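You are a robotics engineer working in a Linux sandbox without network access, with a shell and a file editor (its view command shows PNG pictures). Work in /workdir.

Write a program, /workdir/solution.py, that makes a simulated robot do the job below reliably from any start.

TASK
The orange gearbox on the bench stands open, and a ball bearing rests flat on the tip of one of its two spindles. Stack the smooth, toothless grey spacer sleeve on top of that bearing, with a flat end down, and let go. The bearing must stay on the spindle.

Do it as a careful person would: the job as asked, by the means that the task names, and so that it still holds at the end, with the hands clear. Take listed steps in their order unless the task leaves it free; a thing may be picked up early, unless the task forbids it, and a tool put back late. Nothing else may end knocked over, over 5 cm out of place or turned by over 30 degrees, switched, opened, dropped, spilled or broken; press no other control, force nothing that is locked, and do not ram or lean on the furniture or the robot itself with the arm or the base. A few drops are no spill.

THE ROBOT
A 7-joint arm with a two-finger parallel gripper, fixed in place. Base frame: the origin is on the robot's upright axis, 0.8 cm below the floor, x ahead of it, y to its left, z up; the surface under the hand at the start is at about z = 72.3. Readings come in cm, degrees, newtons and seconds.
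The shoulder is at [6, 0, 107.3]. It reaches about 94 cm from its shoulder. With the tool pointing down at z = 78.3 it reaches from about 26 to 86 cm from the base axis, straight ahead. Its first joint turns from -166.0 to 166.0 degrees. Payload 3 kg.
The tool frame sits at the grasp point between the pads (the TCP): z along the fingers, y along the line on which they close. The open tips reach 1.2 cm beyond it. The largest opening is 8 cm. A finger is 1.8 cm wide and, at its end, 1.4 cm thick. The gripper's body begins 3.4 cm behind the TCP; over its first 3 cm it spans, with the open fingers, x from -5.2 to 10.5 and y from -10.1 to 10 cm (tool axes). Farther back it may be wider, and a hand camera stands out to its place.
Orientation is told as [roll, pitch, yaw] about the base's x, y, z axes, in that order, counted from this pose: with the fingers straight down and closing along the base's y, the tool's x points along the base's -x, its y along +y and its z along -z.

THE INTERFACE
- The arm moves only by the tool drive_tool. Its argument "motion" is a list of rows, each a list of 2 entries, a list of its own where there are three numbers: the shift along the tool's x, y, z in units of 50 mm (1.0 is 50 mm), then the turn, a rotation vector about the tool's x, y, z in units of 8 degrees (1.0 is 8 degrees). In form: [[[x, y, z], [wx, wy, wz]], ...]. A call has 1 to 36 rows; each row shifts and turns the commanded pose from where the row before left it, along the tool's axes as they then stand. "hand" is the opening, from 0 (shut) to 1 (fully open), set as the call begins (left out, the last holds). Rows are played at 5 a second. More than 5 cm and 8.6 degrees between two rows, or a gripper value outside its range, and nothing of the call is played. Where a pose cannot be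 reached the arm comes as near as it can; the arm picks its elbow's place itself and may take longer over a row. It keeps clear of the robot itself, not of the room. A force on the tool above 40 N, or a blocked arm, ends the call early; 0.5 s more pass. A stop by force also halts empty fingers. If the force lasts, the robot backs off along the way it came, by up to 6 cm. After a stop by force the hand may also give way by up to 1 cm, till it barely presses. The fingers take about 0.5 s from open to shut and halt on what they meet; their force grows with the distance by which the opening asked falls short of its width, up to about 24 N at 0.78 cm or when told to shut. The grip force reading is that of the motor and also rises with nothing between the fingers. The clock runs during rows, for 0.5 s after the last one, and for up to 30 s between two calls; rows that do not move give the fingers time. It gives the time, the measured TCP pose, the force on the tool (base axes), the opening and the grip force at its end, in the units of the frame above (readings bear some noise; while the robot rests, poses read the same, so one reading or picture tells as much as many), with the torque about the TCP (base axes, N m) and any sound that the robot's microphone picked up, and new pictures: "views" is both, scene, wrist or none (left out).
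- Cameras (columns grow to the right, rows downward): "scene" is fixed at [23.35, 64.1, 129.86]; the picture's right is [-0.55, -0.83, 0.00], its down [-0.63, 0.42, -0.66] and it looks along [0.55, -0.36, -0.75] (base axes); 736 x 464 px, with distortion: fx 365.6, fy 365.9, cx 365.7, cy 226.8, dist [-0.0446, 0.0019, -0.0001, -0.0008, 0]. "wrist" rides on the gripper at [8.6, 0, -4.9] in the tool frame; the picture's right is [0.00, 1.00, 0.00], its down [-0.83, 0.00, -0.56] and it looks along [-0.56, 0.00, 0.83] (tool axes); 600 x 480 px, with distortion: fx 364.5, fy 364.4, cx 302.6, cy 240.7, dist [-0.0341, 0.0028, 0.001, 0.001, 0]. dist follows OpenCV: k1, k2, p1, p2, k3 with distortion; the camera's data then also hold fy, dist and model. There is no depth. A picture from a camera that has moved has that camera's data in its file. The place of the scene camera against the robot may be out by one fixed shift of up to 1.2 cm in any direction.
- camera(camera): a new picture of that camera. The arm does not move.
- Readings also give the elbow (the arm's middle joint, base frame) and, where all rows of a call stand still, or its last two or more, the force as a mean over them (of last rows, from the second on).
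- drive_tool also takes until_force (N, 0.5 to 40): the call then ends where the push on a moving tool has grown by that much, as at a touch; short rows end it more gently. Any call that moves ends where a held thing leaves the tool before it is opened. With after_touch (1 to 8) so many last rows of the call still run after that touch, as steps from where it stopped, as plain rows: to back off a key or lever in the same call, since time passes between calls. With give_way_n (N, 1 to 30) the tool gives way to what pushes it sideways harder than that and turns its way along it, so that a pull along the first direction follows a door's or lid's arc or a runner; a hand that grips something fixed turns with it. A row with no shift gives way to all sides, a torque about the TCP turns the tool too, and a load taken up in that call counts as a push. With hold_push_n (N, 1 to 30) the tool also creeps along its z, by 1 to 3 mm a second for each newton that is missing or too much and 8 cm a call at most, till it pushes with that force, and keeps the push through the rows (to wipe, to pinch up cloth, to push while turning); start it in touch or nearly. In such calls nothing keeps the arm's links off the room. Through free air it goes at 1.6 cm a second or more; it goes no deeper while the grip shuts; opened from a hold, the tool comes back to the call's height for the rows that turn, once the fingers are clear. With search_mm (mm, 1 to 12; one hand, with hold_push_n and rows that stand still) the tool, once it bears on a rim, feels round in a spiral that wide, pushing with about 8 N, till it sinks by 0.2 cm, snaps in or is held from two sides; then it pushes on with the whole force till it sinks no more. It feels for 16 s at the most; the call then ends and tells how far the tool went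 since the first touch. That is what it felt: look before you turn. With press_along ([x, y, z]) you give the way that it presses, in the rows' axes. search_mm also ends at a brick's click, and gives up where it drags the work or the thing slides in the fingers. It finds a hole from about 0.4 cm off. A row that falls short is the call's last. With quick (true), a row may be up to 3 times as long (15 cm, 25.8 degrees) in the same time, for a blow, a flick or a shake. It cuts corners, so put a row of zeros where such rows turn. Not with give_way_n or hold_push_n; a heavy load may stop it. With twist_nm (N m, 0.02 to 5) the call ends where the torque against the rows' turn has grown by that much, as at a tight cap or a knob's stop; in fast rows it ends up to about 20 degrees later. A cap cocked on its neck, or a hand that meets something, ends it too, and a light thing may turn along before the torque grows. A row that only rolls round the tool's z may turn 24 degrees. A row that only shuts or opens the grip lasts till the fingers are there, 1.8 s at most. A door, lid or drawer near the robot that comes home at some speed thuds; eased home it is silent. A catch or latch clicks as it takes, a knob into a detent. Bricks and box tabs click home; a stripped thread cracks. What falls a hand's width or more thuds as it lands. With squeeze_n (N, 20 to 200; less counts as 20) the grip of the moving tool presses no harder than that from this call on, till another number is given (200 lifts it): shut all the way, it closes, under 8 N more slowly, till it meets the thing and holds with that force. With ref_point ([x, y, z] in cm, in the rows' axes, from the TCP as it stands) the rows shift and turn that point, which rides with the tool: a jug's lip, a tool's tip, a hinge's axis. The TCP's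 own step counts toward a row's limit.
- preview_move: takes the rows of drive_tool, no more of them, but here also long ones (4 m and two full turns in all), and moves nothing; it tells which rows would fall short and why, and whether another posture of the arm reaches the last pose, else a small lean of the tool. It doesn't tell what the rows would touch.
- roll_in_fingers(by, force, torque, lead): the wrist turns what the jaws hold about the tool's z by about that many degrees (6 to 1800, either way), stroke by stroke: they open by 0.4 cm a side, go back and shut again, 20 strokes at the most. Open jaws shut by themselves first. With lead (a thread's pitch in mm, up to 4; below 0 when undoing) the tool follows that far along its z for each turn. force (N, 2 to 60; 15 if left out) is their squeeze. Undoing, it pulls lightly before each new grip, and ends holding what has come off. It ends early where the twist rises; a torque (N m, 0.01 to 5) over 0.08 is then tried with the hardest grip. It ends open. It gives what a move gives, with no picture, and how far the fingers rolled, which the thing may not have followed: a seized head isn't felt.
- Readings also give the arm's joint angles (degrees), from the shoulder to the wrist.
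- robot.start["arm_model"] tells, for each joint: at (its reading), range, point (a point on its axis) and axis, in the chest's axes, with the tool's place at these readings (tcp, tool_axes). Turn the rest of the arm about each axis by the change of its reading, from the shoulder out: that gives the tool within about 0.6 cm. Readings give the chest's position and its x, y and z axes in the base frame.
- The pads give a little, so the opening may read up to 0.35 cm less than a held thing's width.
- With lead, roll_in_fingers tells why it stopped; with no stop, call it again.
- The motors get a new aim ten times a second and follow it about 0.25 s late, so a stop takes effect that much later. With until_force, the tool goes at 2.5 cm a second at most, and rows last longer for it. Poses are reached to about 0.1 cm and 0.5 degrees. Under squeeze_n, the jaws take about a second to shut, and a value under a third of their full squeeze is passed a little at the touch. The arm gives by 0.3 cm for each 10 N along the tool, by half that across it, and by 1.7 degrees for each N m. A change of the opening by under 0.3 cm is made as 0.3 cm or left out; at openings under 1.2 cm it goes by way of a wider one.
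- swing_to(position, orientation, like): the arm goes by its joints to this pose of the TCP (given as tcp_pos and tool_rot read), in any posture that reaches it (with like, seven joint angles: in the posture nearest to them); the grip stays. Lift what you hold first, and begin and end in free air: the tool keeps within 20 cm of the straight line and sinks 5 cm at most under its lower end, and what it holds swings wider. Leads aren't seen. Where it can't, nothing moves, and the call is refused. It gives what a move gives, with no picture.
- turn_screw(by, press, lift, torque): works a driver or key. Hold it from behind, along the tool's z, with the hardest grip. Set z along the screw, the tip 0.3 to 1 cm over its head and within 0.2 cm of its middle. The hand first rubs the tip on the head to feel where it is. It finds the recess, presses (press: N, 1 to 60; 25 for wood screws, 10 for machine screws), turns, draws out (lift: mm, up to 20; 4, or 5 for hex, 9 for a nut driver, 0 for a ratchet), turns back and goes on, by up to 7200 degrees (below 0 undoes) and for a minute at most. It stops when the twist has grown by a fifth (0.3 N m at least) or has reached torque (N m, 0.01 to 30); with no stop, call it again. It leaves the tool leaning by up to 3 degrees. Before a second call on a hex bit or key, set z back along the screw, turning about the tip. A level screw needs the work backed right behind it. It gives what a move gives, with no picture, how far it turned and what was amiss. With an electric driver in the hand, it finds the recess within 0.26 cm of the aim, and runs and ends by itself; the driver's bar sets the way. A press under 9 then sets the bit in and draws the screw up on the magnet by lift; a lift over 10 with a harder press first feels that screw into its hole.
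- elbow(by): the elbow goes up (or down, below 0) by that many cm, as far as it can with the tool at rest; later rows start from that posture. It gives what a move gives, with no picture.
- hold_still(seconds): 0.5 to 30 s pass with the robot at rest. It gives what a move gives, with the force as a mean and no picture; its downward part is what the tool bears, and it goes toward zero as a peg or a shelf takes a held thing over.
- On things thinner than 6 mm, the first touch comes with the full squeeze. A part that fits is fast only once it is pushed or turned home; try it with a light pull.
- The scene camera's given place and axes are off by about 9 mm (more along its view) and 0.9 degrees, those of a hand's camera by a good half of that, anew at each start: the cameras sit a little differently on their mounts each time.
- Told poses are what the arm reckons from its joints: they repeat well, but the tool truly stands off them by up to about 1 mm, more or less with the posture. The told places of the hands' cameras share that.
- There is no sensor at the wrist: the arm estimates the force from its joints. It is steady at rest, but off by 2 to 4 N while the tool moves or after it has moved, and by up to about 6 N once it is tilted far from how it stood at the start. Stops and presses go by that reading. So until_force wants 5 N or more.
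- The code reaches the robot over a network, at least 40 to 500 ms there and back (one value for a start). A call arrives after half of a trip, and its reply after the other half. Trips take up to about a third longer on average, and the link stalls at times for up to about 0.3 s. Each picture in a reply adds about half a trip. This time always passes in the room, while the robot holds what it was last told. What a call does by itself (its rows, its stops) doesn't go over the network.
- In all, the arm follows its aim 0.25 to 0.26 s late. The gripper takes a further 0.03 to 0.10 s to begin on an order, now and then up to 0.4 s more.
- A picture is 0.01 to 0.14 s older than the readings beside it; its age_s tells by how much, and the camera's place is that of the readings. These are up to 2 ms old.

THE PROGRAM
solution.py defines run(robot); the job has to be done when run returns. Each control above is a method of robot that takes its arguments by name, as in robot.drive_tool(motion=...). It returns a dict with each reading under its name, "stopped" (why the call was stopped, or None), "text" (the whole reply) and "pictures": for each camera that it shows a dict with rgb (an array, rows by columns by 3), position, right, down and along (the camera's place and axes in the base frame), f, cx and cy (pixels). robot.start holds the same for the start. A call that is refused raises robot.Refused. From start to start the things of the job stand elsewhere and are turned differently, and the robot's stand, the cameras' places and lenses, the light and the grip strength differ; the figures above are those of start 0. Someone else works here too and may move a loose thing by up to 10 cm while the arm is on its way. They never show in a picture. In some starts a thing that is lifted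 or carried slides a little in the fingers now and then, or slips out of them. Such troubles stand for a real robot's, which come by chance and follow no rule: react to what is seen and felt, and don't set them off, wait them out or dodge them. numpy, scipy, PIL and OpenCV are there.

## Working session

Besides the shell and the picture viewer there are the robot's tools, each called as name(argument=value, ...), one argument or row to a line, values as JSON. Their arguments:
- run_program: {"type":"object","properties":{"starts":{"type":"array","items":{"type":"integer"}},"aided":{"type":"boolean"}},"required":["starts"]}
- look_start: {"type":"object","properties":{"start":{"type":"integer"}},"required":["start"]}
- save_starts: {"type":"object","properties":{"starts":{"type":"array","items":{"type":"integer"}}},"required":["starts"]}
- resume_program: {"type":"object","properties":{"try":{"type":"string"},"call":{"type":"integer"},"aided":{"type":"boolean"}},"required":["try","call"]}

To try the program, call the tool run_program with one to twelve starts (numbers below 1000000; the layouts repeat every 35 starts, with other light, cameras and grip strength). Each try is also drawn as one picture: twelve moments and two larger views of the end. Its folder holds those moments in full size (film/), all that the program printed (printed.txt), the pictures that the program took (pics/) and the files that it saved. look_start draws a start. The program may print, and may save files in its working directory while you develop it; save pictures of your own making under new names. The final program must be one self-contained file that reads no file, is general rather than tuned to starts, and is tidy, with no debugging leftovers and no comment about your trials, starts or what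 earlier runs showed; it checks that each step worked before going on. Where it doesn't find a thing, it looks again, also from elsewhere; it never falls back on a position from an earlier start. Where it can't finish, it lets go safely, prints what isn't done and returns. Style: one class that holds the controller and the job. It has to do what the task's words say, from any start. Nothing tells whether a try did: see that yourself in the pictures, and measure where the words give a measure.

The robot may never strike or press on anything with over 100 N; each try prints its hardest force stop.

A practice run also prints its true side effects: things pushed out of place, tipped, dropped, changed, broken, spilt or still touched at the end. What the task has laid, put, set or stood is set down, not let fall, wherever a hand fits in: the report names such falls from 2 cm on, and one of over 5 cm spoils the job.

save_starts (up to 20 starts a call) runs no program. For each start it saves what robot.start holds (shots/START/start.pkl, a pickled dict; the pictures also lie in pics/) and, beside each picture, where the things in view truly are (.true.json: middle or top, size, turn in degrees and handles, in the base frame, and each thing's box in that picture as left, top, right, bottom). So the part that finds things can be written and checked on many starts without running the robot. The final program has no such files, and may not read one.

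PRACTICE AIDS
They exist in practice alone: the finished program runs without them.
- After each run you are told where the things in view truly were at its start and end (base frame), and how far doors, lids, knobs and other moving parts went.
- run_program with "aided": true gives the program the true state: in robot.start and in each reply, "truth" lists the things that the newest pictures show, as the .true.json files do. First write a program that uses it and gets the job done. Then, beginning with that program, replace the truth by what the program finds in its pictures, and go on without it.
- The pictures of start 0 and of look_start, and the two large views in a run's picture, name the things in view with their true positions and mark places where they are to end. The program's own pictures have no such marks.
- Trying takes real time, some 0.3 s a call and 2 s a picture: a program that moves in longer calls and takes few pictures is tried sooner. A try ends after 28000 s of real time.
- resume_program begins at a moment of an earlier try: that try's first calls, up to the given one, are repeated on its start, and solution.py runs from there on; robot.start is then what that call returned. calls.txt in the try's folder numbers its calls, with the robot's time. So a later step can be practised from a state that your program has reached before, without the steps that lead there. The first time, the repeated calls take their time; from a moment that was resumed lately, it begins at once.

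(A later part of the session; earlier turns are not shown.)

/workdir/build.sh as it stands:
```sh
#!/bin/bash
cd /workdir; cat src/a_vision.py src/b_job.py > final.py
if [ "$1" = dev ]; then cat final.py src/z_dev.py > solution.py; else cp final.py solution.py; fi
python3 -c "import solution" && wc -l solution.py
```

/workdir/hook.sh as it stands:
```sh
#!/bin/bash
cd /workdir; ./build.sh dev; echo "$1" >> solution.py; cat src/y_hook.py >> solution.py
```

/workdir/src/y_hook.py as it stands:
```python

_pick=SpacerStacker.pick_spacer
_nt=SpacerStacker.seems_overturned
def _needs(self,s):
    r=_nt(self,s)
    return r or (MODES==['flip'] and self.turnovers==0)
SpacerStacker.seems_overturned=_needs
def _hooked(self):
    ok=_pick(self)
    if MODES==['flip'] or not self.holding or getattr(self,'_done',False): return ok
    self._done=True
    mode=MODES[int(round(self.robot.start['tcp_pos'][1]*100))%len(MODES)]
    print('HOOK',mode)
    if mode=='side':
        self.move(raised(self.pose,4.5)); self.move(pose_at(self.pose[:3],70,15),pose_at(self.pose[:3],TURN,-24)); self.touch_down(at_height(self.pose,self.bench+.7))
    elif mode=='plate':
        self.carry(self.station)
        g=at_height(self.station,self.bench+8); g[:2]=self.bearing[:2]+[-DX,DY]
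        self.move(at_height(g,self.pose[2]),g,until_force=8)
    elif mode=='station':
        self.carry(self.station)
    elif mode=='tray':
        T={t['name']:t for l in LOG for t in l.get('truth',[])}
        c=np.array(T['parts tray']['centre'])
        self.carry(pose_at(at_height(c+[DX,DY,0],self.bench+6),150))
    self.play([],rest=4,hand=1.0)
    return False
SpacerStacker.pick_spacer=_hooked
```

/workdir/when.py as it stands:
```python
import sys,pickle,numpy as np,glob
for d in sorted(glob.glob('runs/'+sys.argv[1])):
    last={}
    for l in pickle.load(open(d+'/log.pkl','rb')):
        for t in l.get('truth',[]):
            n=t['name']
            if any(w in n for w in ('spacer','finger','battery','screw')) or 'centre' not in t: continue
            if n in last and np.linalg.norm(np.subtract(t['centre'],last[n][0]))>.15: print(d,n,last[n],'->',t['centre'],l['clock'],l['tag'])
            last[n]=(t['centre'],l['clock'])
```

```bash
cd /workdir && WILD=1 timeout 560 python3 mock.py 40 0.5 1.99 | tail -3; awk 'length>100' solution.py
```

```text
done 40 of 40 first short Counter({'swing:untangle': 12}) rows 561.0 carry 64.5
j3 [31. 43. 48. 56.] j5 [61. 75. 84. 85.]
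failed [] short [(1, 'untangle'), (2, 'untangle'), (4, 'untangle'), (10, 'untangle'), (18, 'untangle'), (19, 'untangle'), (21, 'untangle'), (25, 'untangle'), (28, 'untangle'), (29, 'untangle'), (32, 'untangle'), (37, 'untangle')]
```

```bash
cd /workdir && ./hook.sh "MODES=['flip']" && tail -5 solution.py && cat hk.sh s2.py
```

```text
1077 solution.py
        c=np.array(T['parts tray']['centre'])
        self.carry(pose_at(at_height(c+[DX,DY,0],self.bench+6),150))
    self.play([],rest=4,hand=1.0)
    return False
SpacerStacker.pick_spacer=_hooked
#!/bin/bash
for d in runs/$1_*; do echo == $d; sed -n "/${2:-HOOK}/,\$p" $d/printed.txt | grep -E "^[A-Z]|fit (pick|close)|GLINT|SHORT|(fly_to|close_on|empty_hand).*stopped" | sed -E 's/ F \[[^]]*\]//; s/moved \[[^]]*\]//; s/fit pick_spacer.//; s/ spacer sup/ sup/; s/(GLINT [-0-9.]*).*/\1/' | cut -c1-130; done
import sys,glob,re,pickle,numpy as np
short={'slipped':'DROP','no longer':'moved','slid too':'SLID','sit true':'untrue','upright':'upright','get down':'blocked','get near':'notnear','between':'notbetween','missed':'missed','Done':'Done','not on the':'NOTON'}
for d in sorted(glob.glob('runs/'+sys.argv[1]),key=lambda d:(d[:8],int(d.split('start')[1]))):
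    txt=open(d+'/printed.txt').read(); m=[]
    for l in txt.splitlines():
        if re.match('[A-Z]',l): m.append(next((v for k,v in short.items() if k in l),l))
    at=re.findall(r'AT (\w+) across (\S+) along (\S+) e (\S+) lean (\S+) dz (\S+)',txt)
    print(d[5:],'SHORT'*('SHORT' in txt),' '.join(m),'|',' '.join(at[-2]) if len(at)>1 else '','|',' '.join(at[-1][:3]) if at else '')
```

run_program(
  starts=[108,71,72,75,77,89,94,97],
  aided=true,
)

```text
start 108: the program ran to its end; ended at 234 s after 68 calls; force stops 0; side effects: none; picture: runs/028_start108/film.png
truly, at the start (base frame, cm): twenty-two millimetre bearing spacer middle [40.3, 1.7, 73.0], turned -101.0 degrees; ball bearing middle [77.3, 29.7, 78.7], turned 178.0 degrees; new spur gear middle [55.6, 7.2, 72.9], turned 178.0 degrees; reducer pinion middle [58.1, 25.1, 73.2], turned 178.0 degrees; parts tray middle [58.1, 25.1, 73.2], turned -92.0 degrees; twenty-four-tooth timing pulley middle [56.3, -2.9, 72.9], turned 178.0 degrees; shaft coupling middle [56.0, -11.9, 73.9], turned 178.0 degrees
truly, at the end (base frame, cm): twenty-two millimetre bearing spacer middle [77.3, 29.7, 80.5], turned -174.0 degrees; ball bearing middle [77.3, 29.7, 78.7], turned 178.0 degrees; reducer pinion middle [58.1, 25.1, 73.2], turned 178.0 degrees; parts tray middle [58.1, 25.1, 73.2], turned -92.0 degrees; new spur gear middle [55.6, 7.2, 72.9], turned 178.0 degrees; reducer cover middle [96.4, 30.9, 73.7], turned -92.0 degrees; twenty-four-tooth timing pulley middle [56.3, -2.9, 72.9], turned 178.0 degrees; sockets drawer middle [41.9, 29.2, 60.3], slid to 0.0 (shut 0.0, open 33.6); wiping cloth middle [94.7, 7.6, 72.0], its own corners [[88.7, 16.2, 72.0], [86.2, 2.4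, 71.9], [100.3, -0.9, 72.0], [103.1, 13.4, 72.2]], 100% lying open
truly, parts that move: click wrench turns from 0 (shut) to 32 (open) degrees: -0 at the start, -0 to -0 on the way, -0 at the end; belt pluck button slides from 0 (shut) to 4 (open) mm: -0 at the start, -0 to -0 on the way, -0 at the end; sockets drawer slides from 0 (shut) to 336 (open) mm: 0 at the start, 0 to 0 on the way, 0 at the end; fingers drawer slides from 0 (shut) to 336 (open) mm: 0 at the start, 0 to 0 on the way, 0 at the end; screws drawer slides from 0 (shut) to 336 (open) mm: 0 at the start, 0 to 0 on the way, 0 at the end; flanges drawer slides from 0 (shut) to 336 (open) mm: 0 at the start, 0 to 0 on the way, 0 at the end; tension carriage slides from -4 (shut) to 4 (open) mm: 0 at the start, 0 to 0 on the way, 0 at the end

start 71: the program ran to its end; ended at 600 s after 197 calls; force stops 0; side effects: none; picture: runs/028_start71/film.png
truly, at the start (base frame, cm): twenty-two millimetre bearing spacer middle [31.6, 51.5, 72.9], turned 29.0 degrees; ball bearing middle [77.1, 36.5, 78.6], turned 175.0 degrees; reducer pinion middle [39.6, 37.7, 73.1], turned 175.0 degrees; parts tray middle [39.6, 37.7, 73.0], turned -95.0 degrees; new spur gear middle [35.9, 20.0, 72.8], turned 175.0 degrees
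truly, at the end (base frame, cm): twenty-two millimetre bearing spacer middle [77.1, 36.5, 80.4], turned -23.0 degrees; ball bearing middle [77.1, 36.5, 78.6], turned 175.0 degrees; click wrench setting dial middle [85.2, 54.4, 93.4], turned to 0.0 degrees (shut 0.0, open 120.0); click wrench middle [84.4, 56.4, 95.2], turned to -0.0 degrees (shut 0.0, open 32.0); reducer pinion middle [39.6, 37.7, 73.1], turned 175.0 degrees; parts tray middle [39.6, 37.7, 73.0], turned -95.0 degrees; reducer cover middle [96.2, 36.6, 73.5], turned -95.0 degrees; new spur gear middle [35.9, 20.0, 72.8], turned 175.0 degrees; sockets drawer middle [41.8, 38.1, 60.2], slid to 0.0 (shut 0.0, open 33.6); thumb screw middle [99.6, 52.0, 73.0], turned 171.0 degrees; wiping cloth middle [93.2, 13.4, 71.9], its own corners [[87.7, 22.4, 71.9], [84.4, 8.8, 71.8], [98.3, 4.6, 71.9], [101.9, 18.8, 72.1]], 100% lying open
truly, parts that move: belt pluck button slides from 0 (shut) to 4 (open) mm: -0 at the start, -0 to -0 on the way, -0 at the end; click wrench setting dial turns from 0 (shut) to 120 (open) degrees: 0 at the start, 0 to 0 on the way, 0 at the end; click wrench turns from 0 (shut) to 32 (open) degrees: -0 at the start, -0 to -0 on the way, -0 at the end; sockets drawer slides from 0 (shut) to 336 (open) mm: 0 at the start, 0 to 0 on the way, 0 at the end; fingers drawer slides from 0 (shut) to 336 (open) mm: 0 at the start, 0 to 0 on the way, 0 at the end; tension carriage slides from -4 (shut) to 4 (open) mm: 0 at the start, 0 to 0 on the way, 0 at the end

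start 72: the program ran to its end; ended at 387 s after 126 calls; force stops 0; side effects: none; picture: runs/028_start72/film.png
truly, at the start (base frame, cm): twenty-two millimetre bearing spacer middle [39.8, 23.1, 72.2], turned -100.0 degrees; ball bearing middle [74.0, 52.0, 77.9], turned -175.0 degrees
truly, at the end (base frame, cm): twenty-two millimetre bearing spacer middle [74.0, 52.0, 79.7], turned -17.0 degrees; ball bearing middle [74.0, 52.0, 77.9], turned -175.0 degrees; click wrench setting dial middle [78.9, 71.1, 92.7], turned to 0.0 degrees (shut 0.0, open 120.0); reducer pinion middle [50.6, 47.8, 72.4], turned -175.0 degrees; click wrench middle [77.8, 72.8, 94.5], turned to -0.0 degrees (shut 0.0, open 32.0); parts tray middle [50.6, 47.8, 72.4], turned -85.0 degrees; new spur gear middle [50.1, 29.7, 72.1], turned -175.0 degrees; reducer cover middle [92.8, 55.4, 72.9], turned -85.0 degrees; thumb screw middle [93.5, 71.2, 72.3], turned -179.0 degrees; sockets drawer middle [39.0, 47.4, 59.5], slid to 0.0 (shut 0.0, open 33.6); wiping cloth middle [93.9, 32.1, 71.2], its own corners [[86.9, 40.0, 71.2], [86.1, 25.9, 71.1], [100.5, 24.3, 71.2], [101.5, 38.9, 71.4]], 100% lying open
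truly, parts that move: click wrench setting dial turns from 0 (shut) to 120 (open) degrees: 0 at the start, 0 to 0 on the way, 0 at the end; click wrench turns from 0 (shut) to 32 (open) degrees: -0 at the start, -0 to -0 on the way, -0 at the end; belt pluck button slides from 0 (shut) to 4 (open) mm: -0 at the start, -0 to -0 on the way, -0 at the end; sockets drawer slides from 0 (shut) to 336 (open) mm: 0 at the start, 0 to 0 on the way, 0 at the end; screws drawer slides from 0 (shut) to 336 (open) mm: 0 at the start, 0 to 0 on the way, 0 at the end

start 75: the program ran to its end; ended at 378 s after 125 calls; force stops 0; side effects: none; picture: runs/028_start75/film.png
truly, at the start (base frame, cm): twenty-two millimetre bearing spacer middle [36.9, 42.3, 73.2], turned 67.0 degrees; ball bearing middle [74.1, 21.5, 78.9], turned 174.0 degrees; reducer pinion middle [56.4, 33.7, 73.4], turned 174.0 degrees; parts tray middle [56.4, 33.7, 73.3], turned -96.0 degrees; new spur gear middle [52.4, 16.1, 73.1], turned 174.0 degrees
truly, at the end (base frame, cm): twenty-two millimetre bearing spacer middle [74.1, 21.4, 80.7], turned -170.0 degrees; ball bearing middle [74.1, 21.5, 78.9], turned 174.0 degrees; click wrench setting dial middle [82.7, 39.2, 93.7], turned to 0.0 degrees (shut 0.0, open 120.0); reducer pinion middle [56.4, 33.7, 73.4], turned 174.0 degrees; click wrench middle [81.9, 41.1, 95.4], turned to -0.0 degrees (shut 0.0, open 32.0); parts tray middle [56.4, 33.7, 73.3], turned -96.0 degrees; new spur gear middle [52.4, 16.1, 73.1], turned 174.0 degrees; twenty-four-tooth timing pulley middle [52.3, 6.0, 73.1], turned 174.0 degrees; shaft coupling middle [51.2, -2.9, 74.1], turned 174.0 degrees; reducer cover middle [93.2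, 21.1, 73.8], turned -96.0 degrees; sockets drawer middle [38.9, 23.9, 60.5], slid to 0.0 (shut 0.0, open 33.6); wiping cloth middle [89.7, -2.0, 72.1], its own corners [[84.4, 7.1, 72.1], [80.8, -6.5, 72.1], [94.6, -10.9, 72.1], [98.5, 3.2, 72.3]], 100% lying open
truly, parts that move: belt pluck button slides from 0 (shut) to 4 (open) mm: -0 at the start, -0 to -0 on the way, -0 at the end; click wrench setting dial turns from 0 (shut) to 120 (open) degrees: 0 at the start, 0 to 0 on the way, 0 at the end; click wrench turns from 0 (shut) to 32 (open) degrees: -0 at the start, -0 to -0 on the way, -0 at the end; sockets drawer slides from 0 (shut) to 336 (open) mm: 0 at the start, 0 to 0 on the way, 0 at the end; fingers drawer slides from 0 (shut) to 336 (open) mm: 0 at the start, 0 to 0 on the way, 0 at the end

start 77: the program ran to its end; ended at 413 s after 125 calls; force stops 0; side effects: none; picture: runs/028_start77/film.png
truly, at the start (base frame, cm): twenty-two millimetre bearing spacer middle [32.1, 12.3, 72.2], turned -132.0 degrees; ball bearing middle [75.7, 39.9, 77.9], turned -179.0 degrees; twenty-four-tooth timing pulley middle [42.1, 8.9, 72.1], turned -179.0 degrees; shaft coupling middle [42.3, -0.1, 73.1], turned -179.0 degrees; new spur gear middle [40.9, 18.9, 72.1], turned -179.0 degrees; gripper finger middle [55.2, -12.8, 72.8], turned -87.0 degrees; gripper finger middle [60.5, -12.7, 72.8], turned -89.0 degrees; reducer pinion middle [42.5, 37.0, 72.4], turned -179.0 degrees; parts tray middle [42.5, 37.0, 72.3], turned -89.0 degrees
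truly, at the end (base frame, cm): twenty-two millimetre bearing spacer middle [75.6, 39.9, 79.7], turned 103.0 degrees; ball bearing middle [75.7, 39.9, 77.9], turned -179.0 degrees; click wrench setting dial middle [81.8, 58.6, 92.7], turned to 0.0 degrees (shut 0.0, open 120.0); click wrench middle [80.7, 60.4, 94.5], turned to -0.0 degrees (shut 0.0, open 32.0); reducer pinion middle [42.5, 37.0, 72.4], turned -179.0 degrees; parts tray middle [42.5, 37.0, 72.3], turned -89.0 degrees; reducer cover middle [94.6, 42.1, 72.8], turned -89.0 degrees; new spur gear middle [40.9, 18.9, 72.1], turned -179.0 degrees; thumb screw middle [96.3, 57.8, 72.3], turned 177.0 degrees; sockets drawer middle [40.4, 37.5, 59.5], slid to 0.0 (shut 0.0, open 33.6); wiping cloth middle [94.3, 18.7, 71.2], its own corners [[87.8, 27.0, 71.2], [86.1, 13.1, 71.1], [100.3, 10.5, 71.2], [102.3, 25.0, 71.4]], 100% lying open; twenty-four-tooth timing pulley middle [42.1, 8.9, 72.1], turned -179.0 degrees
truly, parts that move: click wrench setting dial turns from 0 (shut) to 120 (open) degrees: 0 at the start, 0 to 0 on the way, 0 at the end; click wrench turns from 0 (shut) to 32 (open) degrees: -0 at the start, -0 to -0 on the way, -0 at the end; belt pluck button slides from 0 (shut) to 4 (open) mm: -0 at the start, -0 to -0 on the way, -0 at the end; sockets drawer slides from 0 (shut) to 336 (open) mm: 0 at the start, 0 to 0 on the way, 0 at the end; fingers drawer slides from 0 (shut) to 336 (open) mm: 0 at the start, 0 to 0 on the way, 0 at the end; screws drawer slides from 0 (shut) to 336 (open) mm: 0 at the start, 0 to 0 on the way, 0 at the end; flanges drawer slides from 0 (shut) to 336 (open) mm: 0 at the start, 0 to 0 on the way, 0 at the end; tension carriage slides from -4 (shut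) to 4 (open) mm: 0 at the start, 0 to 0 on the way, 0 at the end

start 89: the program ran to its end; ended at 428 s after 132 calls; force stops 0; side effects: none; picture: runs/028_start89/film.png
truly, at the start (base frame, cm): twenty-two millimetre bearing spacer middle [43.2, 58.2, 72.9], turned -77.0 degrees; ball bearing middle [72.1, 36.9, 78.6], turned -178.0 degrees; shaft coupling middle [52.8, 11.3, 73.8], turned -178.0 degrees; gripper finger middle [51.9, -15.9, 73.6], turned -87.0 degrees; gripper finger middle [57.2, -15.7, 73.6], turned -89.0 degrees; twenty-four-tooth timing pulley middle [52.5, 20.3, 72.8], turned -178.0 degrees; belt pluck button middle [71.7, -3.4, 74.0], slid to -0.0 (shut 0.0, open 0.4); encoder battery middle [53.7, -29.4, 74.3], turned -81.0 degrees; encoder battery middle [53.9, -34.8, 74.3], turned -100.0 degrees; tension carriage middle [78.4, -11.5, 75.1], slid to 0.0 (shut -0.4, open 0.4); new spur gear middle [51.3, 30.3, 72.8], turned -178.0 degrees; belt tension screw wheel middle [79.3, -21.7, 78.0], turned to 0.0 degrees (shut -1260.0, open 1260.0)
truly, at the end (base frame, cm): twenty-two millimetre bearing spacer middle [72.2, 36.9, 80.4], turned 76.0 degrees; ball bearing middle [72.1, 36.9, 78.6], turned -178.0 degrees; new spur gear middle [51.3, 30.3, 72.8], turned -178.0 degrees; click wrench setting dial middle [78.1, 55.6, 93.4], turned to 0.0 degrees (shut 0.0, open 120.0); reducer pinion middle [52.8, 48.4, 73.1], turned -178.0 degrees; click wrench middle [77.0, 57.4, 95.2], turned to -0.0 degrees (shut 0.0, open 32.0); parts tray middle [52.8, 48.4, 73.1], turned -88.0 degrees; twenty-four-tooth timing pulley middle [52.5, 20.3, 72.8], turned -178.0 degrees; shaft coupling middle [52.8, 11.3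, 73.8], turned -178.0 degrees; reducer cover middle [91.0, 39.2, 73.6], turned -88.0 degrees; sockets drawer middle [36.8, 34.3, 60.2], slid to 0.0 (shut 0.0, open 33.6); thumb screw middle [92.7, 54.9, 73.0], turned 178.0 degrees; wiping cloth middle [90.8, 15.8, 71.9], its own corners [[84.3, 24.1, 71.9], [82.6, 10.1, 71.8], [96.9, 7.6, 71.9], [98.8, 22.2, 72.1]], 100% lying open
truly, parts that move: belt pluck button slides from 0 (shut) to 4 (open) mm: -0 at the start, -0 to -0 on the way, -0 at the end; tension carriage slides from -4 (shut) to 4 (open) mm: 0 at the start, 0 to 0 on the way, 0 at the end; belt tension screw wheel turns from -1260 (shut) to 1260 (open) degrees: 0 at the start, 0 to 0 on the way, 0 at the end; click wrench setting dial turns from 0 (shut) to 120 (open) degrees: 0 at the start, 0 to 0 on the way, 0 at the end; click wrench turns from 0 (shut) to 32 (open) degrees: -0 at the start, -0 to -0 on the way, -0 at the end; sockets drawer slides from 0 (shut) to 336 (open) mm: 0 at the start, 0 to 0 on the way, 0 at the end; fingers drawer slides from 0 (shut) to 336 (open) mm: 0 at the start, 0 to 0 on the way, 0 at the end

start 94: the program ran to its end; ended at 450 s after 145 calls; force stops 0; side effects: none; picture: runs/028_start94/film.png
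truly, at the start (base frame, cm): twenty-two millimetre bearing spacer middle [46.4, 40.7, 72.0], turned 151.0 degrees; ball bearing middle [67.7, 46.4, 77.7], turned -174.0 degrees; reducer pinion middle [36.2, 41.0, 72.2], turned -174.0 degrees; parts tray middle [36.2, 41.0, 72.1], turned -84.0 degrees; new spur gear middle [36.0, 22.9, 71.9], turned -174.0 degrees
truly, at the end (base frame, cm): twenty-two millimetre bearing spacer middle [67.7, 46.4, 79.5], turned -28.0 degrees; ball bearing middle [67.7, 46.4, 77.7], turned -174.0 degrees; reducer pinion middle [36.2, 41.0, 72.2], turned -174.0 degrees; parts tray middle [36.2, 41.0, 72.1], turned -84.0 degrees; reducer cover middle [86.4, 50.1, 72.6], turned -84.0 degrees; new spur gear middle [36.0, 22.9, 71.9], turned -174.0 degrees; wiping cloth middle [87.9, 26.8, 70.9], its own corners [[80.8, 34.6, 70.9], [80.2, 20.5, 70.9], [94.6, 19.1, 70.9], [95.4, 33.7, 71.1]], 100% lying open; twenty-four-tooth timing pulley middle [38.0, 13.1, 71.9], turned -174.0 degrees
truly, parts that move: belt pluck button slides from 0 (shut) to 4 (open) mm: -0 at the start, -0 to -0 on the way, -0 at the end; click wrench turns from 0 (shut) to 32 (open) degrees: -0 at the start, -0 to -0 on the way, -0 at the end; tension carriage slides from -4 (shut) to 4 (open) mm: 0 at the start, 0 to 0 on the way, 0 at the end; belt tension screw wheel turns from -1260 (shut) to 1260 (open) degrees: 0 at the start, 0 to 0 on the way, 0 at the end

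start 97: the program ran to its end; ended at 365 s after 121 calls; force stops 0; side effects: none; picture: runs/028_start97/film.png
truly, at the start (base frame, cm): twenty-two millimetre bearing spacer middle [29.0, 35.4, 73.6], turned 151.0 degrees; ball bearing middle [69.7, 34.5, 79.3], turned -178.0 degrees; reducer pinion middle [40.2, 31.4, 73.8], turned -178.0 degrees; parts tray middle [40.2, 31.4, 73.7], turned -88.0 degrees; new spur gear middle [38.8, 13.3, 73.5], turned -178.0 degrees; click wrench middle [74.6, 55.1, 95.8], turned to -0.0 degrees (shut 0.0, open 32.0); sockets drawer middle [34.4, 31.8, 60.9], slid to 0.0 (shut 0.0, open 33.6); twenty-four-tooth timing pulley middle [40.1, 3.4, 73.5], turned -178.0 degrees
truly, at the end (base frame, cm): twenty-two millimetre bearing spacer middle [69.7, 34.6, 81.1], turned -127.0 degrees; ball bearing middle [69.7, 34.5, 79.3], turned -178.0 degrees; reducer pinion middle [40.2, 31.4, 73.8], turned -178.0 degrees; parts tray middle [40.2, 31.4, 73.7], turned -88.0 degrees; new spur gear middle [38.8, 13.3, 73.5], turned -178.0 degrees; reducer cover middle [88.6, 36.9, 74.2], turned -88.0 degrees; sockets drawer middle [34.4, 31.8, 60.9], slid to 0.0 (shut 0.0, open 33.6); twenty-four-tooth timing pulley middle [40.1, 3.4, 73.5], turned -178.0 degrees; wiping cloth middle [88.5, 13.5, 72.6], its own corners [[82.0, 21.8, 72.6], [80.4, 7.8, 72.5], [94.7, 5.4, 72.6], [96.5, 19.9, 72.7]], 100% lying open
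truly, parts that move: click wrench turns from 0 (shut) to 32 (open) degrees: -0 at the start, -0 to -0 on the way, -0 at the end; sockets drawer slides from 0 (shut) to 336 (open) mm: 0 at the start, 0 to 0 on the way, 0 at the end; belt pluck button slides from 0 (shut) to 4 (open) mm: -0 at the start, -0 to -0 on the way, -0 at the end; fingers drawer slides from 0 (shut) to 336 (open) mm: 0 at the start, 0 to 0 on the way, 0 at the end
```

```bash
cd /workdir && python3 s2.py '028*'; python3 when.py 2>&1 | grep 028 | head; ./build.sh; cmp solution.py final.py && tail -4 solution.py
```

```text
028_start71  upright upright upright DROP upright upright DROP upright upright upright DROP upright DROP DROP DROP Done | True 0.011 -0.07 0.041 0.28 0.06 | True 0.031 -0.07
028_start72  upright upright upright upright upright upright Done | True 0.021 -0.09 0.024 0.16 0.05 | True 0.043 -0.07
028_start75  upright upright upright upright upright upright Done | True 0.002 -0.03 0.062 0.30 0.14 | True 0.084 -0.10
028_start77  upright upright upright upright upright upright Done | True 0.020 -0.07 0.073 0.06 0.02 | True 0.050 -0.06
028_start89  moved upright upright upright upright upright upright Done | True 0.016 -0.11 0.044 0.21 0.02 | True 0.042 -0.09
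028_start94  upright moved upright upright upright upright upright upright Done | True 0.011 -0.07 0.010 0.24 0.04 | True 0.025 -0.10
028_start97  upright upright upright upright upright upright Done | True 0.011 -0.01 0.035 0.09 0.11 | True 0.047 -0.10
028_start108  moved upright DROP upright DROP upright DROP Done | True 0.017 0.01 0.052 0.04 0.05 | True 0.050 -0.02
1039 solution.py


def run(robot):
    SpacerStacker(robot).run()
```

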